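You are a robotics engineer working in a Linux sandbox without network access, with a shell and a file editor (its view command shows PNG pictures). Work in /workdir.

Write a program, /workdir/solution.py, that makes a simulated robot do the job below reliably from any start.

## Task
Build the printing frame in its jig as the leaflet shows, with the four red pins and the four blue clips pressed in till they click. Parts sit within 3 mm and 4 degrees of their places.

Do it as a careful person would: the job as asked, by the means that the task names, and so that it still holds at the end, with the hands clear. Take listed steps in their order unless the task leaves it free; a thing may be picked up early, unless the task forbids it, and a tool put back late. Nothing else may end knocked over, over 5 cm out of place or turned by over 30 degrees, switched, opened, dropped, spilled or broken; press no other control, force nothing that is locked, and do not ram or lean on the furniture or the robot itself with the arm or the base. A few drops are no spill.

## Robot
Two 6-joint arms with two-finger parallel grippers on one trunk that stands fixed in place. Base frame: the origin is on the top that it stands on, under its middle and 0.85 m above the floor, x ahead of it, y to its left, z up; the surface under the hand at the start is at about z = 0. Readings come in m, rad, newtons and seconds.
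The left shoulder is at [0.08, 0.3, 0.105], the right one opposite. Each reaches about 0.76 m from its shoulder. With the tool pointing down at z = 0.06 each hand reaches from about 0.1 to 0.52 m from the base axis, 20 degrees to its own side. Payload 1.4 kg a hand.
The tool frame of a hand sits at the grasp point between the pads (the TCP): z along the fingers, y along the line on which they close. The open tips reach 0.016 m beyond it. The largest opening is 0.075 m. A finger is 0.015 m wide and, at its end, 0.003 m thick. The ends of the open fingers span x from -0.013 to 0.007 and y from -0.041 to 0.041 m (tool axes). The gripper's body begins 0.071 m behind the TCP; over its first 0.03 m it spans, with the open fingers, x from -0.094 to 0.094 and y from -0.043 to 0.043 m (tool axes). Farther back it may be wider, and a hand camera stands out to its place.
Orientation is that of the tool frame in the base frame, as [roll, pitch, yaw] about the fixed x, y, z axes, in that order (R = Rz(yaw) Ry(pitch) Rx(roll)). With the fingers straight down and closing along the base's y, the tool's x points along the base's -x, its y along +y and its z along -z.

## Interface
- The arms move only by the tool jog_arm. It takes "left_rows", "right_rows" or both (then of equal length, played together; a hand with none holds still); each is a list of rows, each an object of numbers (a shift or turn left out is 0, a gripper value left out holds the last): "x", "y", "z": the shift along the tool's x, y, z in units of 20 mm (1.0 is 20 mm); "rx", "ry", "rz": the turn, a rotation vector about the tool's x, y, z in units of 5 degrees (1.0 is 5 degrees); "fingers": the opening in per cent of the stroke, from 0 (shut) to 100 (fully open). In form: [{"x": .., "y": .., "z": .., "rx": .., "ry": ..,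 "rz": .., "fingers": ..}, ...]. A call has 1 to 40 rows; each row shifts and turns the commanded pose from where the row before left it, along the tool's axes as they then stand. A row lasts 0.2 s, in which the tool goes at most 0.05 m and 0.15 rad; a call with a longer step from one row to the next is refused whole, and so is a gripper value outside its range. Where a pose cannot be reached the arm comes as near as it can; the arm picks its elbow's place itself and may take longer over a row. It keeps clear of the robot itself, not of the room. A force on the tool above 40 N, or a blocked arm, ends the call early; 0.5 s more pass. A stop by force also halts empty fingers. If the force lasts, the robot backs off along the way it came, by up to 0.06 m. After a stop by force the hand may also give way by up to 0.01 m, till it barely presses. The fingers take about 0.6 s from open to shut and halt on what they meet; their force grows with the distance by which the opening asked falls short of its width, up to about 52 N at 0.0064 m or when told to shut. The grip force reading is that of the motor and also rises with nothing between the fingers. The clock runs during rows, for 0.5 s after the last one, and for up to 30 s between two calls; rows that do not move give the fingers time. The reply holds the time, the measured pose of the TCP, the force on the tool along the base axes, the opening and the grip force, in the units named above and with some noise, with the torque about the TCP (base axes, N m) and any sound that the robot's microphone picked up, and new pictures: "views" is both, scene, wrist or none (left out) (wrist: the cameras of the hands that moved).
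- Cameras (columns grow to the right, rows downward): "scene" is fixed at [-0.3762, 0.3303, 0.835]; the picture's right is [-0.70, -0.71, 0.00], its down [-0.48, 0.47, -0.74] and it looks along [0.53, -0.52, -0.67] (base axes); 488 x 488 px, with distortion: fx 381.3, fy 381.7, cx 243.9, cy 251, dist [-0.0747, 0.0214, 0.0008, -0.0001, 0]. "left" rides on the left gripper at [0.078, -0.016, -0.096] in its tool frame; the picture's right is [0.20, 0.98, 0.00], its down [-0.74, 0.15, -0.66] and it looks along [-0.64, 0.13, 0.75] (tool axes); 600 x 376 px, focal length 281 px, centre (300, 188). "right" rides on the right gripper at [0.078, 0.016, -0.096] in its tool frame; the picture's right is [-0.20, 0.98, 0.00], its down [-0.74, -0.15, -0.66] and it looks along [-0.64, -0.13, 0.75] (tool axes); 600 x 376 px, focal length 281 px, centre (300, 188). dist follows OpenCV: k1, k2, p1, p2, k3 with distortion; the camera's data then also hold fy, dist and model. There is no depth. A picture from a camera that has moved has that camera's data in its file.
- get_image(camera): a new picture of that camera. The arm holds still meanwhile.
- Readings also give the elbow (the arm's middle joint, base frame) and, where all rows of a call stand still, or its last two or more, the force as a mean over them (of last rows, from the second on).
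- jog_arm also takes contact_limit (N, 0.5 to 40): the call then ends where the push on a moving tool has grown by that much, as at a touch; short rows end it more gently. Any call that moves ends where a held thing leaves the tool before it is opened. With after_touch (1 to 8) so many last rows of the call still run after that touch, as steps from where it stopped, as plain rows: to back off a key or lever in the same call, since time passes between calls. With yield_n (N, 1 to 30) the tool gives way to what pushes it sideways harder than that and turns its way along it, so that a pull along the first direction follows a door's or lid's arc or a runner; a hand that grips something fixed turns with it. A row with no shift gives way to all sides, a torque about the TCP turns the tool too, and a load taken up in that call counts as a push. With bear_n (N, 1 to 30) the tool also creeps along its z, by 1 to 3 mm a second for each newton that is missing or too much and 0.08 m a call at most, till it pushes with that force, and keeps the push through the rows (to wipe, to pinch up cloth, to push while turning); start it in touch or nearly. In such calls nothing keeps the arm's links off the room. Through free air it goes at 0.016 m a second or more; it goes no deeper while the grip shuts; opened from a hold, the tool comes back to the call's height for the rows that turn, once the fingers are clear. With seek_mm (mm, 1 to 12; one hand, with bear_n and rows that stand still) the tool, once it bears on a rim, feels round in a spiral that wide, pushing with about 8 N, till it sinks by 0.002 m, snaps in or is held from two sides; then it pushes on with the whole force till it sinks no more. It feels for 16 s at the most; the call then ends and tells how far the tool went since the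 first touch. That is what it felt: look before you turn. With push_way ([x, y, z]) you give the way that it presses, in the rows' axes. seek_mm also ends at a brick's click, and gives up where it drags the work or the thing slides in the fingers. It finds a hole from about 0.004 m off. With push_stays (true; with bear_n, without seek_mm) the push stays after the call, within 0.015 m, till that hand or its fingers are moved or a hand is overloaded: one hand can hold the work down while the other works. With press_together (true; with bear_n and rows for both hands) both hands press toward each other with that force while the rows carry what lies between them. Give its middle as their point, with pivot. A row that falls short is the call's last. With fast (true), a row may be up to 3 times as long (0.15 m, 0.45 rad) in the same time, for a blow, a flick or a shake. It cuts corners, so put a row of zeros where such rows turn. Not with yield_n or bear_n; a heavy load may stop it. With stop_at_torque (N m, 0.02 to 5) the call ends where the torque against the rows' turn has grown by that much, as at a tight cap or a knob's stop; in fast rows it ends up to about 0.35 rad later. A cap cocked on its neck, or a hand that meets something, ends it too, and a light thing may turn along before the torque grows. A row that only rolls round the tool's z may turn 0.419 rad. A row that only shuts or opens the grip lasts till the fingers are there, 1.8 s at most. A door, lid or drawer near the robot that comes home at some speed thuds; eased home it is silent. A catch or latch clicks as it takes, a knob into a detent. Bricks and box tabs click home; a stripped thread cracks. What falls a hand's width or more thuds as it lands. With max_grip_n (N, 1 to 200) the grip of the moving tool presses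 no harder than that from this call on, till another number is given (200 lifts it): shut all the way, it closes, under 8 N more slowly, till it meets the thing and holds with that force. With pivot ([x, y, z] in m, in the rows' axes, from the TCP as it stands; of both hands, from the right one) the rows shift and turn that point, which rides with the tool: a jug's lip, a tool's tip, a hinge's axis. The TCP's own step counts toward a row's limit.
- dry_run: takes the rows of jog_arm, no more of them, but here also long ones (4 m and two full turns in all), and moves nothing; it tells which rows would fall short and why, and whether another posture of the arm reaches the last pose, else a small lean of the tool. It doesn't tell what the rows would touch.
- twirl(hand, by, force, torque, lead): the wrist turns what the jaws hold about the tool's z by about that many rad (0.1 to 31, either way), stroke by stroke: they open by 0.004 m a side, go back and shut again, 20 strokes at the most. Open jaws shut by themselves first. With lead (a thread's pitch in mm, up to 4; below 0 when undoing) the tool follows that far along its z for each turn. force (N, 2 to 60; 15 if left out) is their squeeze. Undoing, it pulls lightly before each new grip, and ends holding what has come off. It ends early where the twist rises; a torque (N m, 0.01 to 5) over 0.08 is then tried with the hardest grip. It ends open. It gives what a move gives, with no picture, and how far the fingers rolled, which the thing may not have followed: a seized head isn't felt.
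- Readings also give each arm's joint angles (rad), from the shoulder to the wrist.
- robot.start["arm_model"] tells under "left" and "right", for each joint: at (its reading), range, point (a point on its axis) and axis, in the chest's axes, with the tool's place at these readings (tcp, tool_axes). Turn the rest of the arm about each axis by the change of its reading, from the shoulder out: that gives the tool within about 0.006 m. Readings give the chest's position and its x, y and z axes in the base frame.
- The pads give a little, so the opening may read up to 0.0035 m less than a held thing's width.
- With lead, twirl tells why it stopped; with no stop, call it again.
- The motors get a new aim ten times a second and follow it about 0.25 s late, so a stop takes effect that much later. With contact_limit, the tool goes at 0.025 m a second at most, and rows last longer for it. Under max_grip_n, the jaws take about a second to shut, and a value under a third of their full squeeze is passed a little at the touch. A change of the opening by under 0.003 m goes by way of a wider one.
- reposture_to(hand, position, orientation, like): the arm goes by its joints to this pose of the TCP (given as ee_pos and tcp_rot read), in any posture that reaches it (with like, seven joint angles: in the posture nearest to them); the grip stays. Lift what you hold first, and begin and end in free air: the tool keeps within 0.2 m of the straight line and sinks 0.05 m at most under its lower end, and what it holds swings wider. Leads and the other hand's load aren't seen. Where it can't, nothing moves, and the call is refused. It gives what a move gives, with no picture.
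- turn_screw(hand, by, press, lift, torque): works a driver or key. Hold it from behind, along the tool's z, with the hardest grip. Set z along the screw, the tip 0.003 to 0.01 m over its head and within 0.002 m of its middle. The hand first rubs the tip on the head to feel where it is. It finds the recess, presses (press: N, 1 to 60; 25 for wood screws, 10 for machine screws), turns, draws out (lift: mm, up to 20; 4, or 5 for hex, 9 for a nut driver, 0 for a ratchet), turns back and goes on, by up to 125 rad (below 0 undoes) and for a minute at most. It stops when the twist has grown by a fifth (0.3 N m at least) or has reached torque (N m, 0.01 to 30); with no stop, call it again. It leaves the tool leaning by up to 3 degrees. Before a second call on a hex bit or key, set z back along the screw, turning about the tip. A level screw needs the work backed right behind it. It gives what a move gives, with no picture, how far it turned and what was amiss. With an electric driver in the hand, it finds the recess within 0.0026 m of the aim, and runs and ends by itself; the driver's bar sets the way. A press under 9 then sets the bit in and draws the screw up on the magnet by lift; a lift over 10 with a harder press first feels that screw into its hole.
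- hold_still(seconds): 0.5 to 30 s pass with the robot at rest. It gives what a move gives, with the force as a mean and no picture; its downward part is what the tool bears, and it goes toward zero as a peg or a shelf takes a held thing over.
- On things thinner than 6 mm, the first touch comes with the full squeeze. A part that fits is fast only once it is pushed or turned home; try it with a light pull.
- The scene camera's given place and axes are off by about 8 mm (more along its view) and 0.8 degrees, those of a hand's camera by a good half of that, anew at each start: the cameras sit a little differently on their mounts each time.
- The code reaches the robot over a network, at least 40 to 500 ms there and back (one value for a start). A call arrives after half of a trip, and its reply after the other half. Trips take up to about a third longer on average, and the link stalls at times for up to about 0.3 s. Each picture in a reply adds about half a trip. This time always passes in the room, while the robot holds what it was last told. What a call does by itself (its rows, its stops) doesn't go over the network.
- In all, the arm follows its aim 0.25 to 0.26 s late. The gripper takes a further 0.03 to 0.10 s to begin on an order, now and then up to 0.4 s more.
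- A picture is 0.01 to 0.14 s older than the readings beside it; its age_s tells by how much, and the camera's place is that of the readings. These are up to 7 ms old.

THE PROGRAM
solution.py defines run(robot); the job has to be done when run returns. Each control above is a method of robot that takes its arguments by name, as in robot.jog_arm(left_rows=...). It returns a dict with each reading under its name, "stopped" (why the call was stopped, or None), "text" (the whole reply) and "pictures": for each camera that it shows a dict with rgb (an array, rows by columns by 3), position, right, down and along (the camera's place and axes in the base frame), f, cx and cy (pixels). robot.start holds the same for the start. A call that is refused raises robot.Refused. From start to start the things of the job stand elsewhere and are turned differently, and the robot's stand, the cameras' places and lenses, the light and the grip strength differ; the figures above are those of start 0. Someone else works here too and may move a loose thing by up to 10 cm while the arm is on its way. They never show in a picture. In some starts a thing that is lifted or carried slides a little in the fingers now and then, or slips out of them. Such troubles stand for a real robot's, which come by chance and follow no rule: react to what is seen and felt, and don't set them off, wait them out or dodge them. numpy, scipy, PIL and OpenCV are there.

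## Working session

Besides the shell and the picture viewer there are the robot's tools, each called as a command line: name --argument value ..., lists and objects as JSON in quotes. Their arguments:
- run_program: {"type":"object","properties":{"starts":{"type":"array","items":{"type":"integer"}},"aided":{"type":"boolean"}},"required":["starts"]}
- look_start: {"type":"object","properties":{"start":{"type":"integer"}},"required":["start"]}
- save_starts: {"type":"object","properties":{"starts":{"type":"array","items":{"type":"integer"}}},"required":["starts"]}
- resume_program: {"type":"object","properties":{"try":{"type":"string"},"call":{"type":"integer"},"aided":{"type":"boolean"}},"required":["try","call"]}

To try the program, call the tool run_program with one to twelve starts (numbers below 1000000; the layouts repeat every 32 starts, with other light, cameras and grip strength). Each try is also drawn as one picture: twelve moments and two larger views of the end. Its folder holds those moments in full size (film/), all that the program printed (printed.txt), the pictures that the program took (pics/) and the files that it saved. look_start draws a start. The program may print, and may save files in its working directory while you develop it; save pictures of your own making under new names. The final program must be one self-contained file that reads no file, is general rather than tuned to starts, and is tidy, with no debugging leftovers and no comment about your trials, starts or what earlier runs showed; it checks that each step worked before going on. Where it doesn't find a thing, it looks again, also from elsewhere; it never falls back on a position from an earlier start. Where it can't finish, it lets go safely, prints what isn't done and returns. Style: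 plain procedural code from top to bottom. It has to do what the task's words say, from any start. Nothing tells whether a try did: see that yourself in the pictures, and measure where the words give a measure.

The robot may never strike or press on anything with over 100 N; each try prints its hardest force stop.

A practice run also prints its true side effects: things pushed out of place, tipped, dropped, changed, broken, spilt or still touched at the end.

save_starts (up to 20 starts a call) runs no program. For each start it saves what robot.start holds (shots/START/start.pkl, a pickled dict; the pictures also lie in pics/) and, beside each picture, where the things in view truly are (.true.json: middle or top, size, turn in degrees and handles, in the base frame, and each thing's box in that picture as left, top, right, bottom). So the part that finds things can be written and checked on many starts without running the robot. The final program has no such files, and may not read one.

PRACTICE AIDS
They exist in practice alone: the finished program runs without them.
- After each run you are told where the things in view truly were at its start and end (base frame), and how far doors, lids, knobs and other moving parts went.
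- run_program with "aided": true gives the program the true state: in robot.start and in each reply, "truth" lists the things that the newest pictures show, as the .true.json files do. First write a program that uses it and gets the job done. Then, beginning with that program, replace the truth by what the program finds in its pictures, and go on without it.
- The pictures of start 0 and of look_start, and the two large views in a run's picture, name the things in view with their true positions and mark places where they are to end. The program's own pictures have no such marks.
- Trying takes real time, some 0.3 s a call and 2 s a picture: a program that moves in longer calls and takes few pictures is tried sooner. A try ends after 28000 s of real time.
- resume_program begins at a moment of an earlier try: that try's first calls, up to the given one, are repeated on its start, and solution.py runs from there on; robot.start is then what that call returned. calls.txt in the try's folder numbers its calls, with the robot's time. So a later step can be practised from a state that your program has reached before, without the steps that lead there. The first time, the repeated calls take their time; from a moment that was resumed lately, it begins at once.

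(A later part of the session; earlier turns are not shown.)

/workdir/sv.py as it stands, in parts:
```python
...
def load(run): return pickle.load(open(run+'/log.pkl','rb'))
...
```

```bash
cd /workdir; cat runs/019_start1/printed.txt | head; python3 - <<'E'
import pickle
L=pickle.load(open('runs/020_start1/log.pkl','rb'))
last=None
for e in L:
    if e[0]=='call' and e[4].get('truth'):
        s=[(t['name'][:9],t.get('middle')) for t in e[4]['truth'] if ('pin' in t['name'] and t.get('middle') and t['middle'][1]<-0.1 and t['middle'][0]<.3) or ('clip' in t['name'] and t['middle'][1]>-.2)]
        if s and s!=last: print(e[1],s); last=s
print([e[1] for e in L if e[0]=='view'])
print([e[1] for e in L if e[0]=='call' and e[3].get('views')=='wrist'])
E
```

```text
GAVE UP the pin is not seen in the fingers
Not fitted: 2 x pin, 1 x mesh, 4 x clipTraceback (most recent call last):
  File "<stdin>", line 6, in <module>
KeyError: 'middle'
```

```bash
cd /workdir; python3 - <<'E'
import pickle
L=pickle.load(open('runs/020_start1/log.pkl','rb'))
last=None
for e in L:
    if e[0]=='call' and e[4].get('truth'):
        print(e[1],[t for t in e[4]['truth'] if 'pin' in t['name']][:2]); break
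print([e[1] for e in L if e[0]=='view'])
print([e[1] for e in L if e[0]=='call' and e[3].get('views')=='wrist'])
E
```

```text
365 [{'name': 'red corner pin', 'centre': [0.215, 0.338, 0.017], 'size': [0.018, 0.018, 0.033], 'yaw': -152.0, 'tilt': 0, 'foot_top_z': [0.0, 0.033]}, {'name': 'red corner pin', 'centre': [0.225, 0.214, 0.017], 'size': [0.018, 0.018, 0.033], 'yaw': -35.0, 'tilt': 0, 'foot_top_z': [0.0, 0.033]}]
[366, 368, 372, 373, 374, 381, 383, 384, 393, 397, 398, 399, 406, 408, 409, 419, 428, 429, 430, 437, 438, 445, 447, 450, 453, 460, 461, 462, 465, 466, 467, 473, 475, 476, 488, 500, 501, 502, 506, 507, 508, 511, 512, 513, 514, 521, 523, 524, 525, 526, 532, 533, 534, 535, 539, 541]
[366, 368, 372, 373, 374, 381, 383, 384, 393, 397, 398, 399, 406, 408, 409, 419, 428, 429, 430, 437, 438, 445, 447, 450, 451, 453, 460, 461, 462, 465, 466, 467, 473, 475, 476, 488, 500, 501, 502, 506, 507, 508, 511, 512, 513, 514, 521, 523, 524, 525, 526, 532, 533, 534, 535, 539, 541]
```

```bash
cd /workdir; export OMP_NUM_THREADS=1; python3 - <<'E'
import pickle
for run in('019_start1','020_start1'):
  L=pickle.load(open('runs/%s/log.pkl'%run,'rb'))
  last=None
  for e in L:
    if e[0]=='call' and e[4].get('truth'):
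        s=[(t['name'][:9],t['centre'],t.get('tilt'),t.get('foot_top_z')) for t in e[4]['truth'] if ('pin' in t['name'] and t['centre'][1]<-0.1 and t['centre'][0]<.3) or ('clip' in t['name'] and t['centre'][1]>-.2)]
        if s and s!=last: print(e[1],s); last=s
E
python3 sv.py -1.4 020_start1 462,473,475,488,500,502 2>&1 | tail -3
```

```text
335 [('red corne', [0.228, -0.166, 0.075], 5, [0.057, 0.092])]
336 [('red corne', [0.226, -0.166, 0.061], 4, [0.044, 0.078])]
337 [('red corne', [0.226, -0.166, 0.061], 4, [0.043, 0.078])]
338 [('red corne', [0.225, -0.166, 0.061], 4, [0.043, 0.078])]
339 [('red corne', [0.226, -0.165, 0.062], 4, [0.045, 0.079])]
340 [('red corne', [0.226, -0.167, 0.062], 4, [0.045, 0.08])]
341 [('red corne', [0.226, -0.167, 0.062], 4, [0.045, 0.079])]
343 [('red corne', [0.227, -0.166, 0.047], 4, [0.029, 0.064])]
344 [('red corne', [0.227, -0.166, 0.046], 4, [0.029, 0.064])]
348 [('red corne', [0.228, -0.168, 0.046], 13, [0.027, 0.065])]
349 [('red corne', [0.227, -0.165, 0.04], 1, [0.023, 0.057])]
350 [('red corne', [0.227, -0.165, 0.04], 0, [0.023, 0.056])]
351 [('red corne', [0.227, -0.164, 0.036], 0, [0.02, 0.053])]
353 [('red corne', [0.227, -0.164, 0.036], 1, [0.02, 0.053])]
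354 [('red corne', [0.226, -0.164, 0.036], 1, [0.02, 0.053])]
356 [('red corne', [0.228, -0.164, 0.036], 1, [0.02, 0.053])]
361 [('red corne', [0.228, -0.164, 0.035], 1, [0.019, 0.052])]
362 [('red corne', [0.228, -0.164, 0.035], 1, [0.018, 0.051])]
363 [('red corne', [0.228, -0.164, 0.035], 0, [0.018, 0.051])]
365 [('red corne', [0.228, -0.163, 0.046], 9, [0.028, 0.064])]
406 [('red corne', [0.228, -0.163, 0.046], 8, [0.028, 0.064])]
461 [('red corne', [0.228, -0.163, 0.046], 8, [0.028, 0.064]), ('blue mesh', [0.393, -0.104, 0.073], 2, [0.067, 0.078])]
462 [('red corne', [0.228, -0.163, 0.046], 8, [0.028, 0.064]), ('blue mesh', [0.394, -0.101, 0.062], 2, [0.056, 0.067])]
463 [('red corne', [0.228, -0.163, 0.046], 8, [0.028, 0.064]), ('blue mesh', [0.391, -0.104, 0.058], 1, [0.053, 0.063])]
464 [('red corne', [0.228, -0.163, 0.046], 8, [0.028, 0.064]), ('blue mesh', [0.392, -0.103, 0.059], 1, [0.053, 0.064])]
465 [('red corne', [0.228, -0.163, 0.046], 8, [0.028, 0.064]), ('blue mesh', [0.393, -0.101, 0.051], 0, [0.046, 0.056])]
466 [('red corne', [0.228, -0.163, 0.046], 8, [0.028, 0.064]), ('blue mesh', [0.392, -0.1, 0.064], 0, [0.059, 0.069])]
467 [('red corne', [0.228, -0.163, 0.046], 8, [0.028, 0.064]), ('blue mesh', [0.392, -0.096, 0.059], 1, [0.053, 0.064])]
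468 [('red corne', [0.228, -0.163, 0.046], 8, [0.028, 0.064]), ('blue mesh', [0.392, -0.094, 0.058], 1, [0.053, 0.064])]
469 [('red corne', [0.228, -0.163, 0.046], 8, [0.028, 0.064]), ('blue mesh', [0.392, -0.093, 0.059], 1, [0.053, 0.064])]
470 [('red corne', [0.228, -0.163, 0.046], 8, [0.028, 0.064]), ('blue mesh', [0.393, -0.092, 0.06], 1, [0.054, 0.065])]
471 [('red corne', [0.228, -0.163, 0.046], 8, [0.028, 0.064]), ('blue mesh', [0.393, -0.092, 0.061], 0, [0.056, 0.066])]
472 [('red corne', [0.228, -0.163, 0.046], 8, [0.028, 0.064]), ('blue mesh', [0.393, -0.094, 0.06], 1, [0.055, 0.066])]
473 [('red corne', [0.228, -0.163, 0.046], 8, [0.028, 0.064]), ('blue mesh', [0.393, -0.094, 0.053], 1, [0.048, 0.059])]
474 [('red corne', [0.228, -0.163, 0.046], 8, [0.028, 0.064]), ('blue mesh', [0.393, -0.094, 0.053], 0, [0.048, 0.058])]
478 [('red corne', [0.228, -0.163, 0.046], 8, [0.028, 0.064]), ('blue mesh', [0.393, -0.094, 0.053], 1, [0.048, 0.058])]
480 [('red corne', [0.228, -0.163, 0.046], 8, [0.028, 0.064]), ('blue mesh', [0.394, -0.094, 0.053], 1, [0.048, 0.058])]
482 [('red corne', [0.228, -0.163, 0.046], 8, [0.028, 0.064]), ('blue mesh', [0.394, -0.094, 0.053], 2, [0.047, 0.058])]
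484 [('red corne', [0.228, -0.163, 0.046], 8, [0.028, 0.064]), ('blue mesh', [0.394, -0.094, 0.053], 4, [0.047, 0.059])]
485 [('red corne', [0.228, -0.163, 0.046], 8, [0.028, 0.064]), ('blue mesh', [0.395, -0.094, 0.053], 5, [0.047, 0.059])]
487 [('red corne', [0.228, -0.163, 0.046], 8, [0.028, 0.064]), ('blue mesh', [0.394, -0.093, 0.053], 0, [0.048, 0.058])]
490 [('red corne', [0.228, -0.163, 0.046], 8, [0.028, 0.064]), ('blue mesh', [0.395, -0.093, 0.053], 2, [0.048, 0.058])]
491 [('red corne', [0.228, -0.163, 0.046], 8, [0.028, 0.064]), ('blue mesh', [0.395, -0.093, 0.053], 1, [0.048, 0.058])]
493 [('red corne', [0.228, -0.163, 0.046], 8, [0.028, 0.064]), ('blue mesh', [0.395, -0.093, 0.053], 2, [0.047, 0.058])]
495 [('red corne', [0.228, -0.163, 0.046], 8, [0.028, 0.064]), ('blue mesh', [0.395, -0.093, 0.053], 3, [0.047, 0.058])]
496 [('red corne', [0.228, -0.163, 0.046], 8, [0.028, 0.064]), ('blue mesh', [0.396, -0.093, 0.053], 5, [0.047, 0.059])]
497 [('red corne', [0.228, -0.163, 0.046], 8, [0.028, 0.064]), ('blue mesh', [0.396, -0.094, 0.053], 5, [0.046, 0.059])]
498 [('red corne', [0.228, -0.163, 0.046], 8, [0.028, 0.064]), ('blue mesh', [0.397, -0.094, 0.053], 5, [0.047, 0.059])]
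499 [('red corne', [0.228, -0.163, 0.046], 8, [0.028, 0.064]), ('blue mesh', [0.401, -0.094, 0.05], 35, [0.04, 0.061])]
505 [('red corne', [0.228, -0.163, 0.046], 8, [0.028, 0.064]), ('blue mesh', [0.401, -0.094, 0.051], 35, [0.04, 0.061])]
506 [('red corne', [0.228, -0.163, 0.046], 8, [0.028, 0.064]), ('blue mesh', [0.402, -0.094, 0.085], 35, [0.075, 0.095])]
507 [('red corne', [0.228, -0.163, 0.046], 8, [0.028, 0.064]), ('blue mesh', [0.392, -0.092, 0.073], 1, [0.067, 0.078])]
508 [('red corne', [0.228, -0.163, 0.046], 8, [0.028, 0.064]), ('blue mesh', [0.391, -0.09, 0.059], 1, [0.054, 0.064])]
509 [('red corne', [0.228, -0.163, 0.046], 8, [0.028, 0.064]), ('blue mesh', [0.392, -0.09, 0.057], 1, [0.052, 0.063])]
510 [('red corne', [0.228, -0.163, 0.046], 8, [0.028, 0.064]), ('blue mesh', [0.392, -0.091, 0.058], 1, [0.052, 0.063])]
511 [('red corne', [0.228, -0.163, 0.046], 8, [0.028, 0.064]), ('blue mesh', [0.395, -0.092, 0.053], 0, [0.048, 0.058])]
512 [('red corne', [0.228, -0.163, 0.046], 8, [0.028, 0.064]), ('blue mesh', [0.395, -0.092, 0.065], 0, [0.06, 0.071])]
513 [('red corne', [0.228, -0.163, 0.046], 8, [0.028, 0.064]), ('blue mesh', [0.392, -0.124, 0.06], 1, [0.055, 0.065])]
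514 [('red corne', [0.228, -0.163, 0.046], 8, [0.028, 0.064]), ('blue mesh', [0.394, -0.116, 0.059], 0, [0.054, 0.064])]
515 [('red corne', [0.228, -0.163, 0.046], 8, [0.028, 0.064]), ('blue mesh', [0.392, -0.115, 0.058], 1, [0.053, 0.064])]
516 [('red corne', [0.228, -0.163, 0.046], 8, [0.028, 0.064]), ('blue mesh', [0.393, -0.115, 0.06], 1, [0.054, 0.065])]
517 [('red corne', [0.228, -0.163, 0.046], 8, [0.028, 0.064]), ('blue mesh', [0.393, -0.116, 0.06], 1, [0.055, 0.065])]
518 [('red corne', [0.228, -0.163, 0.046], 8, [0.028, 0.064]), ('blue mesh', [0.392, -0.115, 0.059], 1, [0.053, 0.064])]
519 [('red corne', [0.228, -0.163, 0.046], 8, [0.028, 0.064]), ('blue mesh', [0.392, -0.115, 0.058], 1, [0.053, 0.064])]
520 [('red corne', [0.228, -0.163, 0.046], 8, [0.028, 0.064]), ('blue mesh', [0.392, -0.116, 0.058], 1, [0.053, 0.064])]
521 [('red corne', [0.228, -0.163, 0.046], 8, [0.028, 0.064]), ('blue mesh', [0.393, -0.116, 0.053], 0, [0.048, 0.058])]
522 [('red corne', [0.228, -0.163, 0.046], 8, [0.028, 0.064]), ('blue mesh', [0.387, -0.116, 0.05], 31, [0.04, 0.06])]
532 [('red corne', [0.228, -0.163, 0.046], 8, [0.028, 0.064]), ('blue mesh', [0.386, -0.116, 0.082], 31, [0.072, 0.092])]
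533 [('red corne', [0.228, -0.163, 0.046], 8, [0.028, 0.064]), ('blue mesh', [0.392, -0.115, 0.074], 1, [0.068, 0.079])]
534 [('red corne', [0.228, -0.163, 0.046], 8, [0.028, 0.064]), ('blue mesh', [0.393, -0.115, 0.059], 2, [0.053, 0.065])]
535 [('red corne', [0.228, -0.163, 0.046], 8, [0.028, 0.064]), ('blue mesh', [0.395, -0.106, 0.06], 3, [0.054, 0.065])]
536 [('red corne', [0.228, -0.163, 0.046], 8, [0.028, 0.064]), ('blue mesh', [0.392, -0.107, 0.058], 3, [0.052, 0.063])]
538 [('red corne', [0.228, -0.163, 0.046], 8, [0.028, 0.064]), ('blue mesh', [0.392, -0.107, 0.059], 3, [0.053, 0.064])]
539 [('red corne', [0.228, -0.163, 0.046], 8, [0.028, 0.064]), ('blue mesh', [0.391, -0.108, 0.053], 3, [0.048, 0.059])]
540 [('red corne', [0.228, -0.163, 0.046], 8, [0.028, 0.064]), ('blue mesh', [0.386, -0.108, 0.05], 29, [0.04, 0.059])]
```

View /workdir/v/a.png

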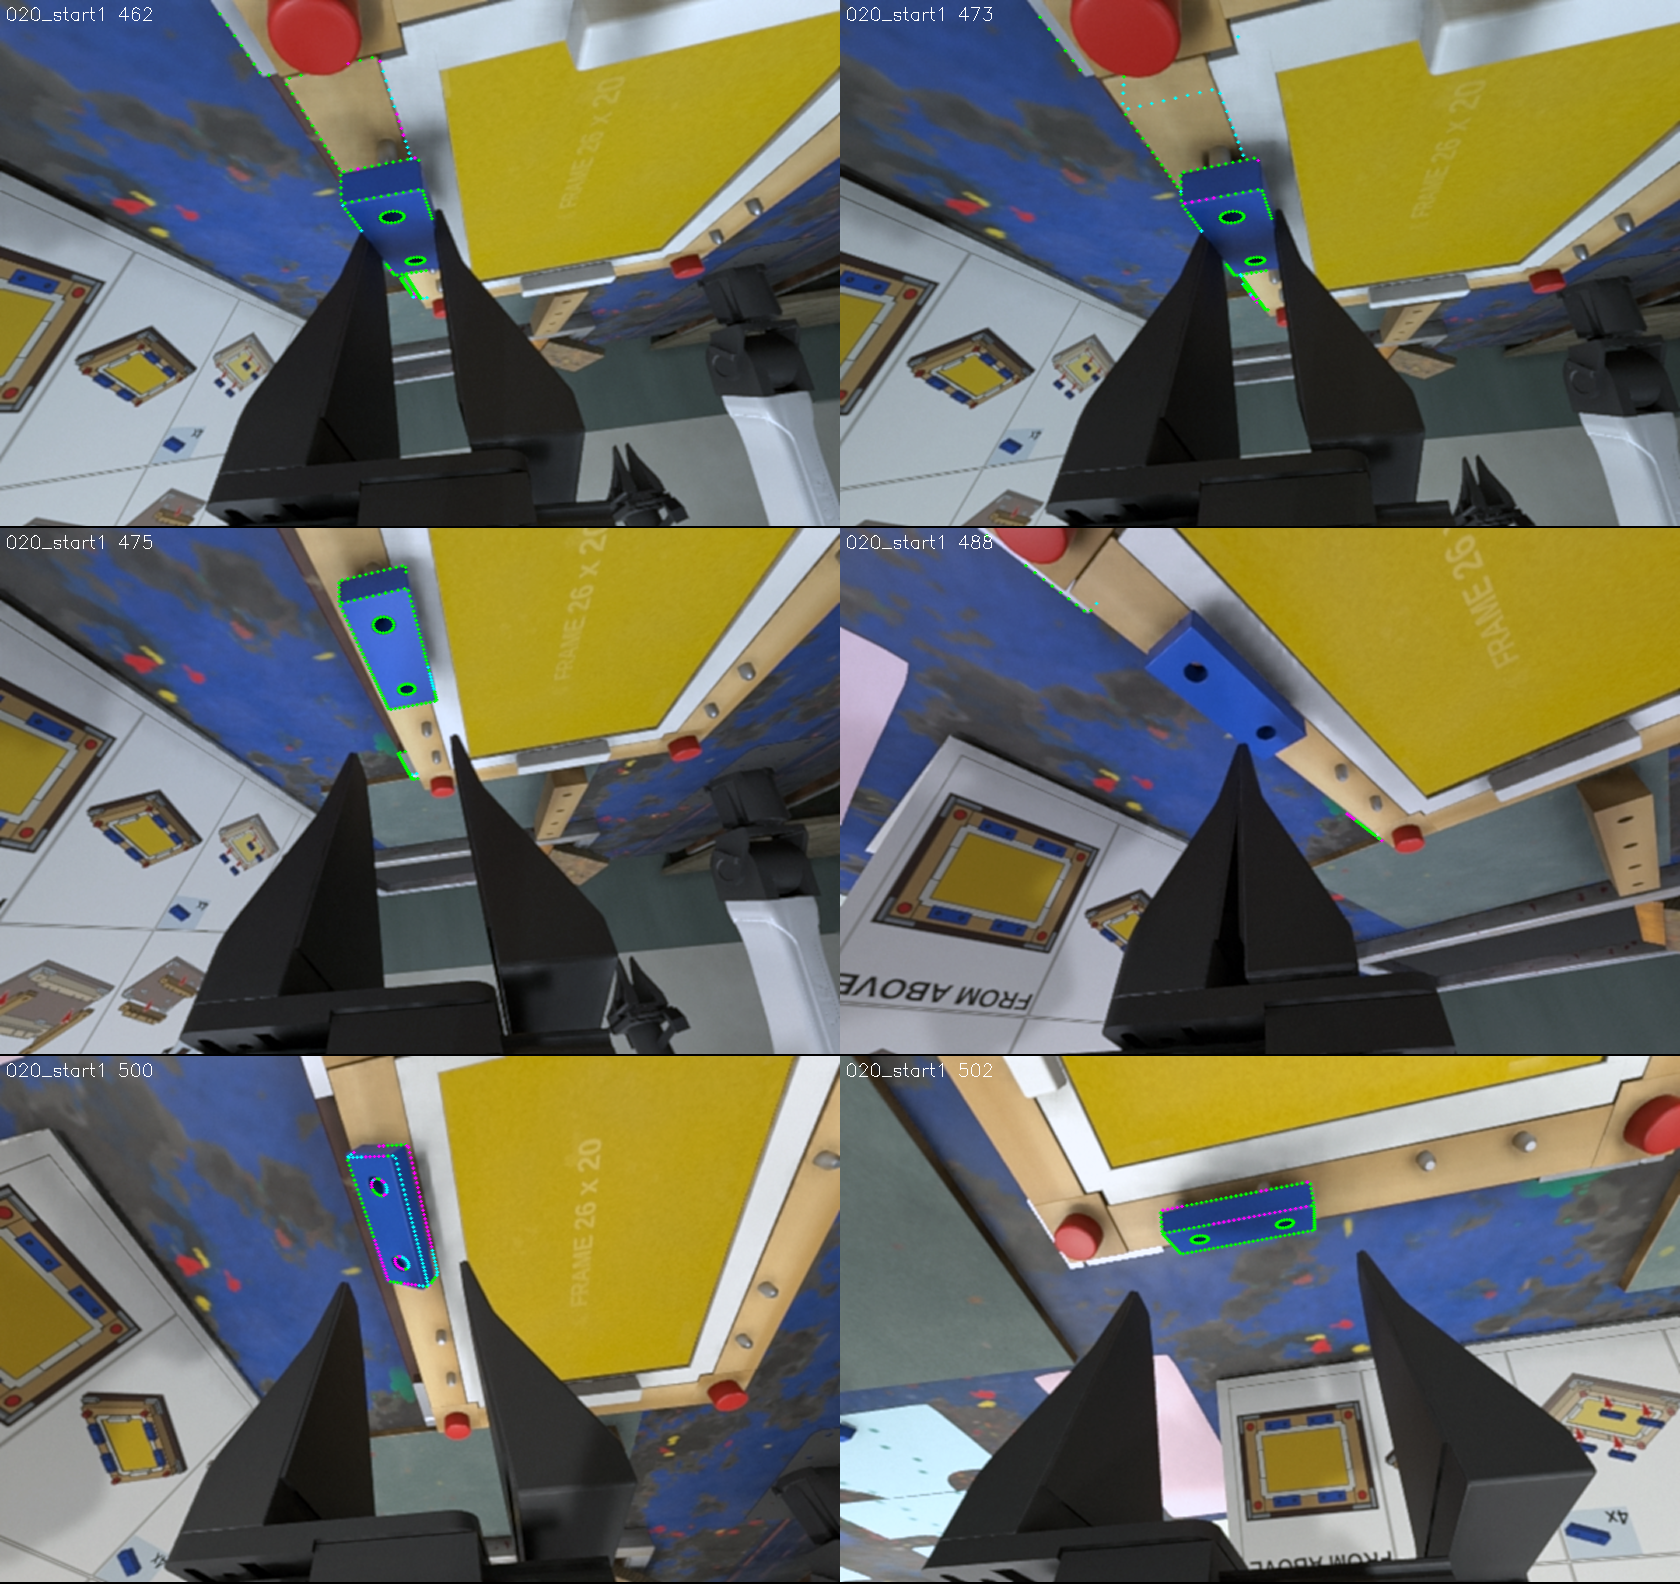

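```bash
cd /workdir; cat src/30* src/32*
```

```text
# ---------------------------------------------------------------- fitting shapes to pictures

def project(view, points):
    """Pixel (as an array index) and depth of points in the base frame."""
    local = (points - view.camera[:3, 3]) @ view.camera[:3, :3]
    depth = np.maximum(local[..., 2], 1e-3)
    return local[..., :2] / depth[..., None] * view.focal + view.centre, depth


def in_picture(view, pixels, border):
    size = np.array(view.rgb.shape[1::-1])
    return ((pixels > border) & (pixels < size - 1 - border)).all(-1)


def sample(image, pixels):
    grid = pixels.astype(np.float32)
    return cv2.remap(image, grid[..., 0], grid[..., 1], cv2.INTER_LINEAR, borderMode=cv2.BORDER_REPLICATE)


def smoothed(view):
    if "smooth" not in view.keyed:
        view.keyed["smooth"] = cv2.GaussianBlur(view.rgb, (0, 0), 0.6)
    return view.keyed["smooth"]


def hidden(eye, points, frame, solids, grow):
    """Which points lie behind one of the convex solids, each grown by so much."""
    back = inverse(frame)
    eye, rays = placed(back, eye), placed(back, points) - placed(back, eye)
    result = np.zeros(len(points), bool)
    for walls in solids:
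        slope = rays @ walls[:, :3].T + 1e-12
        reach = (grow - walls[:, 3] - walls[:, :3] @ eye) / slope
        enter = np.where(slope < 0, reach, 0).max(1)
        result |= enter < np.where(slope > 0, reach, 1).min(1)
    return result


def round_outline(view, frame, body):
    """Points on a round body's outline, with the outline's direction, in the body's frame."""
    pixels, _ = project(view, placed(frame, body))
    ring = cv2.convexHull(pixels.astype(np.float32), returnPoints=False)[:, 0]
    loop = np.r_[ring, ring[0]]
    way = np.r_[0, np.cumsum(length(np.diff(pixels[loop], axis=0)))]
    marks = np.linspace(0, way[-1], int(np.clip(way[-1] / 3, 10, 60)), endpoint=False)
    points, ahead, behind = (np.column_stack([np.interp(marks + lead, way, c, period=way[-1]) for c in body[loop].T])
                             for lead in (0, 0.7, -0.7))
    return points, ahead - behind, body.mean(0) - points


def visible_edges(view, shape, frame, others):
    """Edge samples that the view should show: points in the part's frame, normals in the picture,
    the change of colour that is expected along these, and whether they run across the part.

    On the outline that change is toward the part's own colour; within it, upper faces are the brighter ones.
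    """
    eye = view.camera[:3, 3]
    points, inward, normals = shape.rims.transpose(1, 0, 2)
    sight, along = placed(inverse(frame), eye) - points, np.cross(normals, inward)
    facing = ((normals * sight).sum(1) > 0.12 * length(sight)) & ~(shape.is_dot & (length(sight) > 0.2))
    groups = [[values[facing] for values in (points, along, inward, normals @ frame[2, :3] > 0.6,
                                             shape.is_dot, shape.is_dot | (np.abs(along[:, 0]) < 0.999))]]
    for number, body in enumerate(shape.rounds):
        points, along, inward = round_outline(view, frame, body)
        groups.append([points, along, inward, *(np.full(len(points), flag) for flag in (False, False, number > 0))])
    points, along, inward, upward, is_dot, across = (np.concatenate(values) for values in zip(*groups))
    world = placed(frame, points)
    pixels, depth = project(view, world)
    along, inward = (project(view, placed(frame, points + w / (length(w)[:, None] + 1e-12) * 1e-4))[0] - pixels
                     for w in (along, inward))
    normals = along[:, ::-1] * (1, -1) / (length(along)[:, None] + 1e-12)
    normals *= np.sign((normals * inward).sum(1))[:, None]
    seen = in_picture(view, pixels, 3) & (depth > 0.03)
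    seen[seen] = ~hidden(eye, world[seen], frame, shape.solids, -0.1 * MM)
    seen[seen] = ~hidden(eye, world[seen], view.tool, view.hand, 1.2 * MM)
    near = [other for other in others if length(middle(other) - frame[:3, 3]) < other.shape.size + shape.size + 0.05]
    for other in near:
        seen[seen] = ~hidden(eye, world[seen], other.pose, other.shape.solids, -0.1 * MM)
    beyond = placed(view.camera, np.c_[(pixels - normals - view.centre) / view.focal, np.ones(len(points))])[seen]
    inner = np.zeros(len(points), bool)
    for other_pose, solids in [(frame, shape.solids)] + [(o.pose, o.shape.solids) for o in near if o.shape.key == shape.key]:
        inner[seen] |= hidden(eye, beyond, other_pose, solids, 0)
    used = seen & (~inner | upward)
    keys = np.where((inner & ~is_dot)[used, None], (1, 1, 1), shape.key)
    return points[used], normals[used], keys / length(keys)[:, None], across[used]


def find_edges(view, pixels, normals, keys, reach):
    """How far along each normal the nearest strong change of the expected kind lies, in pixels,
    its trust (0 to 1), and how much of it is a rise in brightness (-1 to 1)."""
    steps = np.arange(-np.ceil(reach) - 1.5, np.ceil(reach) + 1.6, 0.5)
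    line = pixels[:, None] + normals[:, None] * steps[:, None]
    side = normals[:, None, ::-1] * (1, -1)
    profile = sum(sample(smoothed(view), line + s * side) for s in (-1.2, 0, 1.2)) / 3
    change, steps = (profile[:, 4:] - profile[:, :-4]) / 2, steps[2:-2]
    rise, wanted = length(change), np.einsum("nsc,nc->ns", change, keys)
    shade = np.sqrt(np.clip(160 / (profile[:, 2:-2].max(2) + 1), 1, 3))
    worth = np.minimum(rise, 5 * wanted) * shade
    peak = (rise[:, 1:-1] >= rise[:, :-2]) & (rise[:, 1:-1] > rise[:, 2:])
    score = np.where(peak, np.sqrt(np.clip(worth[:, 1:-1], 0, 40)), 0) * np.exp(-(steps[1:-1] / reach) ** 2)
    rows, best = np.arange(len(rise)), score.argmax(1) + 1
    before, top, after = (rise[rows, best + k] for k in (-1, 0, 1))
    fine = np.clip((after - before) / np.maximum(2 * top - before - after, 1e-3) / 2, -0.5, 0.5)
    trust = np.clip((worth[rows, best] - 3) / 7, 0, 1) * (score.max(1) > 0)
    return steps[best] + 0.5 * fine, trust, change[rows, best].mean(1) * 3 ** 0.5 / (top + 1e-3)


def edge_terms(view, frame, edges, shift, reach):
    """Misfit of each edge sample, its trust, and its slopes: for a step of the part, glare, a shift of the picture."""
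    points, normals, keys, _ = edges
    pixels, depth = project(view, placed(frame, points))
    misfit, trust, brighter = find_edges(view, pixels + shift, normals, keys, reach)
    lean = -(normals * (pixels - view.centre)).sum(1)
    pull = np.c_[normals * view.focal, lean] / depth[:, None] @ view.camera[:3, :3].T @ frame[:3, :3]
    return misfit + normals @ shift, trust, np.c_[pull, np.cross(points, pull), -brighter], normals


def fit(shape, views, guess, doubt, reach=8, others=()):
    """Fits a shape's edges to the views. doubt is the spread round the guess, in the shape's axes or as columns.

    The result has the pose, its information matrix, the number of edge samples that were found
    where they belong (hits) and their share of those that should show, along and across (quality). Several views may
    each be a little shifted, as the camera's pose is not known exactly.
    """
    frame, step = guess, np.zeros(7 + 2 * len(views))
    prior = np.diag(1 / np.r_[np.ones(6), 0.3, np.full(2 * len(views), 0.4 if len(views) > 1 else 0.001)] ** 2)
    prior[:6, :6] = np.linalg.inv(doubt @ doubt.T if doubt.ndim == 2 else np.diag(doubt ** 2))
    for turn, width in enumerate(np.r_[np.geomspace(max(reach, 2), 2, 5), 2, 2]):
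        if turn % 2 == 0:
            edges = [visible_edges(view, shape, frame, others) for view in views]
        terms = []
        for k, view in enumerate(views):
            if len(edges[k][0]):
                misfit, trust, slope, normals = edge_terms(view, frame, edges[k], step[7 + 2 * k:9 + 2 * k], width)
                terms.append((misfit, trust, np.c_[slope, np.kron(np.eye(len(views))[k], normals)]))
        if not terms:
            return SimpleNamespace(pose=guess, information=np.zeros((6, 6)), hits=0, quality=0.0)
        misfit, trust, slope = (np.concatenate(t) for t in zip(*terms))
        step[:6] = 0
        pull = prior[:, :6] @ between(frame, guess)
        for scale in width * np.array([0.8, 0.5, 0.3, 0.25]):
            weight = trust / (1 + ((misfit - slope @ step) / scale) ** 2) ** 2 / (0.5 * width) ** 2
            information = slope.T @ (slope * weight[:, None])
            step = np.linalg.solve(information + prior, slope.T @ (weight * misfit) + pull)
        frame = nudged(frame, step)
    hit, across = trust * (np.abs(misfit - slope @ step) < 0.9), np.concatenate([e[3] for e in edges])
    quality = np.sqrt(np.prod([(hit[group].sum() + 3 * hit.mean()) / (group.sum() + 3) for group in (across, ~across)]))
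    shared = information[:6, 6:] @ np.linalg.solve((information + prior)[6:, 6:], information[6:, :6])
    return SimpleNamespace(pose=frame, information=information[:6, :6] - shared, hits=hit.sum(), quality=quality)
# ---------------------------------------------------------------- searching by colour

CELL = 2.5 * MM


def likeness(view, colour):
    """How well each pixel has a colour, from 0 to 1."""
    if colour not in view.keyed:
        hue, leeway, palest, deepest, strength = colour
        hsv = cv2.cvtColor(cv2.GaussianBlur(view.rgb.astype(np.float32), (0, 0), 0.8), cv2.COLOR_RGB2HSV)
        off, saturation = np.abs((hsv[..., 0] - hue + 180) % 360 - 180), hsv[..., 1]
        view.keyed[colour] = np.clip(np.min([2 - 1.5 * off / leeway, 0.5 + (saturation - palest) / 0.1,
                                             0.5 + (deepest - saturation) / 0.1,
                                             saturation * hsv[..., 2] / strength], 0), 0, 1)
    return view.keyed[colour]


def unblocked(view):
    """1 where the picture is not taken up by the hand."""
    if "unblocked" not in view.keyed:
        height, width = view.rgb.shape[:2]
        pixels = np.stack(np.meshgrid(np.arange(2, width, 5), np.arange(2, height, 5)), -1)
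        rays = np.c_[(pixels.reshape(-1, 2) - view.centre) / view.focal, np.ones(pixels.size // 2)]
        blocked = hidden(view.camera[:3, 3], placed(view.camera, rays), view.tool, view.hand, 1.5 * MM)
        view.keyed["unblocked"] = cv2.resize(np.float32(~blocked).reshape(pixels.shape[:2]), (width, height))
    return view.keyed["unblocked"]


def from_above(views, colour, level, area):
    """A map of the area at this height: toward 1 where the views show the colour, -1 where not, 0 if unseen."""
    xs, ys = (np.arange(low, high, CELL) for low, high in area.T)
    points = np.stack(np.meshgrid(xs, ys, [level], indexing="ij"), -1)[:, :, 0]
    total, weights = np.zeros(points.shape[:2]), np.full(points.shape[:2], 0.02)
    for view in views:
        pixels, depth = project(view, points)
        steepness = (view.camera[2, 3] - level) / length(points - view.camera[:3, 3])
        weight = sample(unblocked(view), pixels) * in_picture(view, pixels, 1) * (depth > 0.03) * steepness ** 4
        total += weight * (2 * sample(likeness(view, colour), pixels) - 1)
        weights += weight
    return np.float32(total / weights)


def patches_like(ground, area, size, fringe, count):
    """The places (score, x, y, yaw) where the map best shows a rectangle of this size with a bare fringe."""
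    half = int((length(size) / 2 + fringe) / CELL) + 1
    offsets = np.stack(np.meshgrid(*[np.arange(-half, half + 1) * CELL] * 2, indexing="ij"), -1)
    yaws = np.linspace(0, np.pi, int(np.clip(3 * (size[0] - size[1]) / CELL / 2, 1, 48)), endpoint=False)
    scores = []
    for yaw in yaws:
        outside = (np.abs(offsets @ flat_pose(0, 0, 0, yaw)[:2, :2]) - np.array(size) / 2).max(-1)
        inner, outer = outside < 0, (outside > CELL) & (outside < CELL + fringe)
        kernel = np.float32(inner / inner.sum() - outer / outer.sum()) / 2
        scores.append(cv2.filter2D(ground, -1, kernel, borderType=cv2.BORDER_CONSTANT))
    best, turn = np.max(scores, 0), np.argmax(scores, 0)
    found = []
    for _ in range(count):
        row, column = np.unravel_index(best.argmax(), best.shape)
        found.append((best[row, column], *(area[0] + CELL * np.array([row, column])), yaws[turn[row, column]]))
        cv2.circle(best, (int(column), int(row)), int(max(0.6 * size[1], 0.25 * size[0]) / CELL), -1, -1)
    return found


def best_views(views, part, count):
    """The views that show most of a part, and largest."""
    points = placed(part.pose, 0.8 * part.shape.corners + 0.2 * part.shape.corners.mean(0))
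    worth = []
    for view in views:
        pixels, depth = project(view, points)
        shown = sample(unblocked(view), pixels[None])[0] * in_picture(view, pixels, 3) * (depth > 0.03)
        steepness = view.camera[2, 3] / length(points - view.camera[:3, 3])
        worth.append((shown * steepness / length(points - view.camera[:3, 3])).mean())
    return [views[k] for k in np.argsort(worth)[::-1][:count] if worth[k] > max(0.3, 0.35 * max(worth))]


def ways_to_lie(kind, x, y, yaw, ground):
    """Poses in which a part may lie round this point of the map, the likely ones first."""
    turns = {"long bar": [(0, 0), (0, np.pi)], "short bar": [(0, 0), (0, np.pi)],
             "clip": [(0, 0), (25 * DEG, 0), (-25 * DEG, 0)],
             "pin": [(0, 0), (np.pi, 0)] + [(85 * DEG, k * np.pi / 4) for k in range(8)]}.get(kind, [(0, 0)])
    shape, poses = SHAPES[kind], []
    for roll, spin in turns:
        frame = flat_pose(0, 0, 0, yaw + spin) @ pose(turn=(roll, 0, 0))
        frame[:2, 3] = np.array([x, y]) - placed(frame, (0, 0, 27 * MM) if kind == "pin" else shape.middle)[:2]
        poses.append(raised(frame, ground - lowest(frame, shape.corners)))
    return poses


def overlap(one, other):
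    """Whether two parts would take up the same room."""
    points = placed(inverse(other.pose) @ one.pose, 0.7 * one.shape.corners + 0.3 * one.shape.middle)
    points = np.vstack([points, (points + points[::-1]) / 2, (points + points.mean(0)) / 2])
    return any((points @ walls[:, :3].T + walls[:, 3]).max(1).min() < -2 * MM for walls in other.shape.solids)


def is_good(seen, quality=0.6, hits=15):
    return seen.quality > quality and seen.hits > hits


def tidied(kind, frame):
    """A roll that is too small to be measured is taken as none. A pin's x is taken level, as it is round."""
    if kind != "pin":
        roll, top = np.arcsin(frame[2, 1]), np.array([0, 0, SHAPES[kind].middle[2] * 1.6])
        return frame @ pose(top, (-roll, 0, 0)) @ pose(-top) if abs(roll) < 4 * DEG and kind != "mesh" else frame
    axis, head = frame[:3, 2], placed(frame, (0, 0, 27 * MM))
    lean = pose(turn=(tilt_of(frame), 0, 0)) if tilt_of(frame) > 4 * DEG else np.eye(4)
    return pose(head, (0, 0, np.arctan2(axis[0], -axis[1]) * (tilt_of(frame) > 4 * DEG))) @ lean @ pose((0, 0, -27 * MM))


def best_fit(kind, views, guesses, doubt, reach, others, enough=0.85):
    """The best fit from several guesses. A bar is also tried shifted along itself."""
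    fits = []
    for guess in guesses:
        fits.append(fit(SHAPES[kind], views, guess, doubt, reach, others))
        if fits[-1].quality > enough:
            return fits[-1]
    if "bar" in kind:
        likely = [seen.pose for seen in sorted(fits, key=lambda seen: -seen.hits)[:2] if seen.hits > 40]
        for shift, frame in itertools.product((9, -9, 20, -20, 33, -33), likely):
            fits.append(fit(SHAPES[kind], views, frame @ pose((shift * MM, 0, 0)), doubt, reach, others))
            if fits[-1].quality > enough:
                break
    return max(fits, key=lambda seen: seen.quality)


def find_parts(job, views, kind, grounds):
    """New parts of a kind that the views show lying at about these heights, the surest first."""
    facts, others, spots, found = KINDS[kind], [job.jig, *job.parts], [], []
    support = widened(np.maximum(job.ground, relief(others)), 4)
    for ground, level in itertools.product(grounds, facts.levels):
        colours = from_above(views, facts.colour, ground + level, WORK_AREA)
        spots += [(*spot, ground) for spot in patches_like(colours, WORK_AREA, facts.patch, 6 * MM, 2 * facts.count + 4)]
    for score, x, y, yaw, ground in sorted(spots, reverse=True):
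        alike = [part for part in others + [part for quality, part in found if quality > 0.8] if part.kind == kind]
        if score < 0.2 or job.arms[0].walls[cells(np.array([x, y]))] > 0.04 or any(
                length(middle(part)[:2] - (x, y)) < 15 * MM for part in alike):
            continue
        guesses = ways_to_lie(kind, x, y, yaw, ground)
        if clash(support, guesses[0], SHAPES[kind].skin) > -10 * MM:
            seen = best_fit(kind, best_views(views, new_part(kind, guesses[0]), 4), guesses, facts.doubt, 9, others)
            if is_good(seen) and clash(support, seen.pose, SHAPES[kind].skin) > -8 * MM:
                found.append((seen.quality, new_part(kind, tidied(kind, seen.pose))))
    kept = []
    for _, part in sorted(found, key=lambda f: -f[0]):
        if not any(overlap(part, other) for other in kept + others):
            kept.append(part)
    return kept


def board_heights(views):
    """A map of the ground, which is raised where the green boards lie."""
    green = cv2.morphologyEx(np.uint8(from_above(views, GREEN, BOARD, WORK_AREA) > 0.2), cv2.MORPH_OPEN, np.ones((3, 3)))
    green = cv2.morphologyEx(green, cv2.MORPH_CLOSE, np.ones((19, 19)))
    return cv2.resize(np.float32(green * BOARD), MAP_X.shape[::-1], interpolation=cv2.INTER_NEAREST)
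```

```bash
cd /workdir; cat src/20* src/22*; cat dbg.py ed.py build.py
```

```text
# ---------------------------------------------------------------- the arms' geometry

JOINT_RANGE = np.array([(-2.5, -1.5, 0.42, -1.52, 0.3, -2.045), (2.5, 2.0, 3.0, 1.52, 2.84, 2.045)])
JOINT_AXES = np.array([(0, 0, 1), (0, 1, 0), (0, 1, 0), (0, 1, 0), (-1, 0, 0), (0, 0, 1)])
FOOT, SHOULDER, UPPER_ARM, FOREARM = (0.06, 0.3), (0.02, 0, 0.105), 0.264, (-0.06, 0, 0.245)
WRIST, TCP, HAND_WEIGHT_AT = 0.074, (0.044, 0, 0.1663), (-0.035, 0, -0.09)


def links(arm, joints):
    """The frame of each joint and, last, of the tool, in an arm without errors."""
    shifts = [(FOOT[0], FOOT[1] * arm.side, 0), SHOULDER, (0, 0, UPPER_ARM), FOREARM, (0, 0, WRIST), (0, 0, 0)]
    turns = JOINT_AXES * (joints - (0, 0, 0, 0, np.pi / 2, 0))[:, None]
    return np.array(list(itertools.accumulate([*map(pose, shifts, turns), pose(TCP)], np.matmul)))


def jacobian(frames, point):
    axes = np.einsum("jab,jb->ja", frames[:6, :3, :3], JOINT_AXES)
    return np.vstack([np.cross(axes, point - frames[:6, :3, 3]).T, axes.T])


def plain_joints(arm, tool):
    """Joint angles of an arm without errors for one or many tool poses; nan out of reach."""
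    wrist = tool[..., :3, 3] - tool[..., :3, :3] @ TCP - (FOOT[0], FOOT[1] * arm.side, 0)
    swing = np.arctan2(wrist[..., 1], wrist[..., 0])
    cos, sin = np.cos(swing)[..., None], np.sin(swing)[..., None]
    outward, sideways = cos * tool[..., 0, :3] + sin * tool[..., 1, :3], cos * tool[..., 1, :3] - sin * tool[..., 0, :3]
    pitch = np.arctan2(outward[..., 2], tool[..., 2, 2]) % (2 * np.pi)
    out = length(wrist[..., :2]) - SHOULDER[0] - WRIST * np.sin(pitch)
    up = wrist[..., 2] - SHOULDER[2] - WRIST * np.cos(pitch)
    forearm = length(FOREARM)
    with np.errstate(invalid="ignore"):
        bend = np.arccos((out ** 2 + up ** 2 - UPPER_ARM ** 2 - forearm ** 2) / (2 * UPPER_ARM * forearm))
    shoulder = np.arctan2(out, up) - np.arctan2(forearm * np.sin(bend), UPPER_ARM + forearm * np.cos(bend))
    elbow = bend - np.arctan2(FOREARM[0], FOREARM[2])
    return np.stack([swing, shoulder, elbow, pitch - shoulder - elbow,
                     np.arccos(np.clip(-sideways[..., 2], -1, 1)),
                     np.arctan2(sideways[..., 0], sideways[..., 1])], axis=-1)


# What the readings miss, as usual value and spread: the foot's pose, the joints' zeros, their sag
# per metre of the hand's lever, their play, and the camera's pose on its mount.
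AT_FOOT, ZERO, SAG, PLAY, MOUNT = (slice(k, k + 6) for k in range(0, 30, 6))
USUAL_ERRORS = np.array([(0, 0, 0, 0, -13, 0), (0, 0, 0, 0, 0, 0), (0, 22, 0, 120, 75, 4),
                         (-2.7, -1.2, 0, -1.3, -2.8, -1.8), (0, 0, 0, 0, 0, 0)]).ravel() * 1e-3
ERROR_SPREAD = np.array([(3, 3, 3, 5, 6, 1), (12, 10, 10, 45, 45, 45), (0.1, 6, 12, 25, 20, 5),
                         (0.4, 0.4, 0.4, 0.4, 0.4, 0.4), (3, 3, 7, 5, 5, 5)]).ravel() * 1e-3


def levers(arm, angles):
    """The lever of the hand's weight about each joint."""
    frames = links(arm, angles)
    return -jacobian(frames, placed(frames[-1], HAND_WEIGHT_AT))[2]


def joint_errors(arm, errors, readings, way):
    """What the readings lack of the true angles; way tells how each joint last turned."""
    return errors[ZERO] + errors[SAG] * levers(arm, readings + errors[ZERO]) + errors[PLAY] * way


def foot_error(arm, errors):
    foot = pose((FOOT[0], FOOT[1] * arm.side, 0))
    return nudged(foot, errors[AT_FOOT]) @ inverse(foot)


def true_tool(arm, errors, readings, way):
    return foot_error(arm, errors) @ links(arm, readings + joint_errors(arm, errors, readings, way))[-1]


def tool_of(arm):
    return true_tool(arm, arm.errors, arm.readings, arm.way)


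def angles_of(arm):
    return arm.readings + joint_errors(arm, arm.errors, arm.readings, arm.way)


def angles_for(arm, tool):
    return plain_joints(arm, inverse(foot_error(arm, arm.errors)) @ tool)


def tool_at(arm, angles):
    return foot_error(arm, arm.errors) @ links(arm, angles)[-1]


def joint_room(arm, angles):
    """How far the tightest joint is from the end of its range; below zero out of reach."""
    readings = angles - arm.errors[ZERO]
    room = np.minimum(readings - JOINT_RANGE[0], JOINT_RANGE[1] - readings).min(-1)
    return np.nan_to_num(room, nan=-1.0)


def crowds(arm, tools):
    """Whether the hand or the wrist would come too near the other arm."""
    points = np.array([(0, 0, 0), (0.08, 0, -0.1), (-0.044, 0, -0.24)]) @ np.swapaxes(tools[..., :2, :3], -1, -2)
    return length(points + tools[..., None, :2, 3] - (FOOT[0], -FOOT[1] * arm.side)).min(-1) < 0.16


# ---------------------------------------------------------------- the hand's shape

STROKE, TIP = 75 * MM, 15 * MM
FINGER = [(15, -3, 7.7, 2.5), (-13, -22, 8.2, 6.5), (-50, -46, 8.5, 25), (-64, -50, 9, 25)]
HAND_BODY = [box(-94, 12, -45, 45, -170, -64), box(12, 94, -35, 35, -125, -78)]


def finger_parts(gap):
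    """Corners of the fingers' convex pieces in the tool frame, from FINGER's cuts (z, x, x, thickness)."""
    cuts = [np.array([(x, y, z) for x in (near, far) for y in (0, thick)]) * MM + (0, gap / 2, 0)
            for z, far, near, thick in FINGER]
    return [np.vstack(pair) * (1, side, 1) for pair in zip(cuts, cuts[1:]) for side in (1, -1)]


def finger_skin():
    """Points on the shut fingers, and the side toward which each opens."""
    points = []
    for z in np.r_[15:-13:-4, -13:-65:-10]:
        far, near, thick = (np.interp(-z, -np.array(FINGER)[:, 0], column) for column in np.array(FINGER).T[1:])
        points += [(x, y, z) for x in np.linspace(far, near, 4) for y in (0, thick)]
    return np.vstack([points, np.multiply(points, (1, -1, 1))]) * MM, np.repeat([1, -1], len(points))


def body_skin(margin=6 * MM):
    points = []
    for low, high in HAND_BODY:
        grid = np.array(list(itertools.product(*map(np.linspace, low - margin, high + margin, (8, 7, 3)))))
        points.append(grid[~within(grid, [(low, high)]) & (grid[:, 2] > low[2]) | (grid[:, 2] > high[2])])
    return np.vstack(points)


(FINGER_SKIN, FINGER_SIDE), BODY_SKIN = finger_skin(), body_skin()


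def hand_skin(gaps):
    """Points on the hand in the tool frame, for one or many openings."""
    sides = np.r_[FINGER_SIDE, np.zeros(len(BODY_SKIN))][:, None] * (0, 0.5, 0)
    return np.vstack([FINGER_SKIN, BODY_SKIN]) + np.multiply.outer(gaps, sides)


def lowest(frames, points):
    """Height of the lowest of these points, for one or many poses of their frame."""
    return (frames[..., 2, :3] @ points.T).min(-1) + frames[..., 2, 3]
# ---------------------------------------------------------------- maps of heights

WORK_AREA = np.array([(-0.04, -0.92), (0.76, 0.56)])
MAP_X, MAP_Y = np.meshgrid(*(np.arange(low, high - MM / 2, MM) for low, high in WORK_AREA.T), indexing="ij")


def cells(points):
    index = np.rint((points[..., :2] - WORK_AREA[0]) / MM).astype(int)
    return tuple(np.clip(index[..., k], 0, MAP_X.shape[k] - 1) for k in (0, 1))


def widened(heights, millimetres):
    return cv2.dilate(heights, cv2.getStructuringElement(cv2.MORPH_ELLIPSE, (2 * millimetres + 1,) * 2))


def walls_round(jig_place):
    """Heights of the robot's trunk and feet, and of the leaflet and ink that stand behind the jig."""
    robot = (np.hypot(MAP_X, MAP_Y) < 0.05) | (np.hypot(MAP_X - FOOT[0], np.abs(MAP_Y) - FOOT[1]) < 0.07)
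    behind = np.clip(4 * (MAP_X - jig_place[0] - 0.24), 0, 0.3) * (MAP_Y > jig_place[1] - 0.12)
    heights = np.maximum(0.6 * robot, behind)
    return np.float32(np.where(heights > 0, heights, -3 * MM))


def relief(parts):
    heights = np.full(MAP_X.shape, -1, np.float32)
    for body in sorted((placed(part.pose, b) for part in parts for b in part.shape.bodies), key=lambda b: b[:, 2].max()):
        outline = cv2.convexHull(np.int32((body[:, 1::-1] - WORK_AREA[0, ::-1]) / MM * 16))
        cv2.fillConvexPoly(heights, outline, float(body[:, 2].max()), shift=4)
    return heights


def clash(heights, frames, points):
    """How deep the deepest point lies under the map, for one or many poses of the points' frame."""
    world = points @ np.swapaxes(frames[..., :3, :3], -1, -2) + frames[..., None, :3, 3]
    return (heights[cells(world)] - world[..., 2]).max(-1)
import glob,pickle,sys,cv2,numpy as np
np.set_printoptions(precision=4,suppress=True,linewidth=170)
for _f in sorted(glob.glob('/workdir/src/[0-8]*.py')): exec(compile(open(_f).read(),_f,'exec'))
def u8(v): return np.ascontiguousarray(np.clip(v.rgb[...,::-1],0,255).astype(np.uint8))
def draw(view,items,others=(),s=3,crop=True,pad=25):
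    im=cv2.resize(u8(view),None,fx=s,fy=s,interpolation=cv2.INTER_CUBIC); A=[]
    for shape,T in items:
        p,n,k,_=visible_edges(view,shape,T,others)
        if not len(p): continue
        px,_=project(view,placed(T,p)); m,t,_=find_edges(view,px,n,k,2); A.append(px)
        for a,mm,tt in zip(px,m,t):
            c=(0,255,0) if tt>.5 and abs(mm)<.9 else (255,0,255) if tt>.5 else (255,255,0)
            cv2.circle(im,tuple(((a+.5)*s*16-8).astype(int)),20,c,-1,cv2.LINE_AA,4)
    if crop and A:
        A=np.vstack(A); lo=np.maximum(A.min(0)-pad,0).astype(int)*s; hi=(A.max(0)+pad).astype(int)*s; im=im[lo[1]:hi[1],lo[0]:hi[0]]
    return im
def sheet(ims,out='/workdir/v/a.png',W=1800):
    rows=[[]];w=0
    for i in ims:
        i=i[:,:W]
        if w+i.shape[1]>W: rows.append([]);w=0
        rows[-1].append(i);w+=i.shape[1]
    R=[]
    for r in rows:
        H=max(i.shape[0] for i in r); a=np.hstack([cv2.copyMakeBorder(i,0,H-i.shape[0],0,0,0) for i in r]); R.append(cv2.copyMakeBorder(a,0,2,0,W-a.shape[1],0))
    cv2.imwrite(out,np.vstack(R))
class Replay:
    class Refused(Exception): pass
    def __init__(s,run): s.log=pickle.load(open(run+'/log.pkl','rb')); s.start=s.log[0][2]; s.i=0
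    def jog_arm(s,**k):
        s.i+=1; return s.log[s.i][2]
def views_of(run):
    """all pictures of a logged run as views, with fresh arms; way from the commanded joint path"""
    rb=Replay(run); arms={n:new_arm(rb,n) for n in('left','right')}; V=[]; lag=[]
    cmd={n:links(a,a.readings)[-1] for n,a in arms.items()}; qa={n:a.readings.copy() for n,a in arms.items()}
    for i,(nm,k,r) in enumerate(rb.log[1:],1):
        for n,a in arms.items():
            if n+'_rows' not in k: continue
            for w in k[n+'_rows']:
                cmd[n]=cmd[n]@pose([w.get(c,0)*.02 for c in 'xyz'],[w.get(c,0)*5*DEG for c in('rx','ry','rz')]); q=plain_joints(a,cmd[n])
                a.way=np.where(abs(q-qa[n])>1e-4,np.sign(q-qa[n]),a.way); qa[n]=q
            take_readings(a,r); lag.append((n,a.way.copy(),qa[n]-a.readings,a.readings.copy(),i))
            if n in (r.get('pictures') or {}):
                v=look(a); v.arm=a; v.i=i; v.reply=r; v.name=n; V.append(v)
    return arms,V,lag
def sub(p,*pairs):
    p=p if '.' in p else __import__('glob').glob('/workdir/src/%s*'%p)[0]
    s=open(p).read()
    for a,b in pairs:
        assert a in s,(p,a); s=s.replace(a,b)
    open(p,'w').write(s)
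def cut(p,a,b,new):
    p=p if '.' in p else __import__('glob').glob('/workdir/src/%s*'%p)[0]
    s=open(p).read(); i=s.index(a); j=s.index(b,i) if b else len(s); open(p,'w').write(s[:i]+new+s[j:])
import glob,sys
s='\n\n'.join(open(f).read().rstrip()+'\n' for f in sorted(glob.glob('/workdir/src/[0-8]*.py')))
for f in sys.argv[1:]: s+='\n\n'+open(f).read()
open('/workdir/solution.py','w').write(s); compile(s,'solution.py','exec')
```

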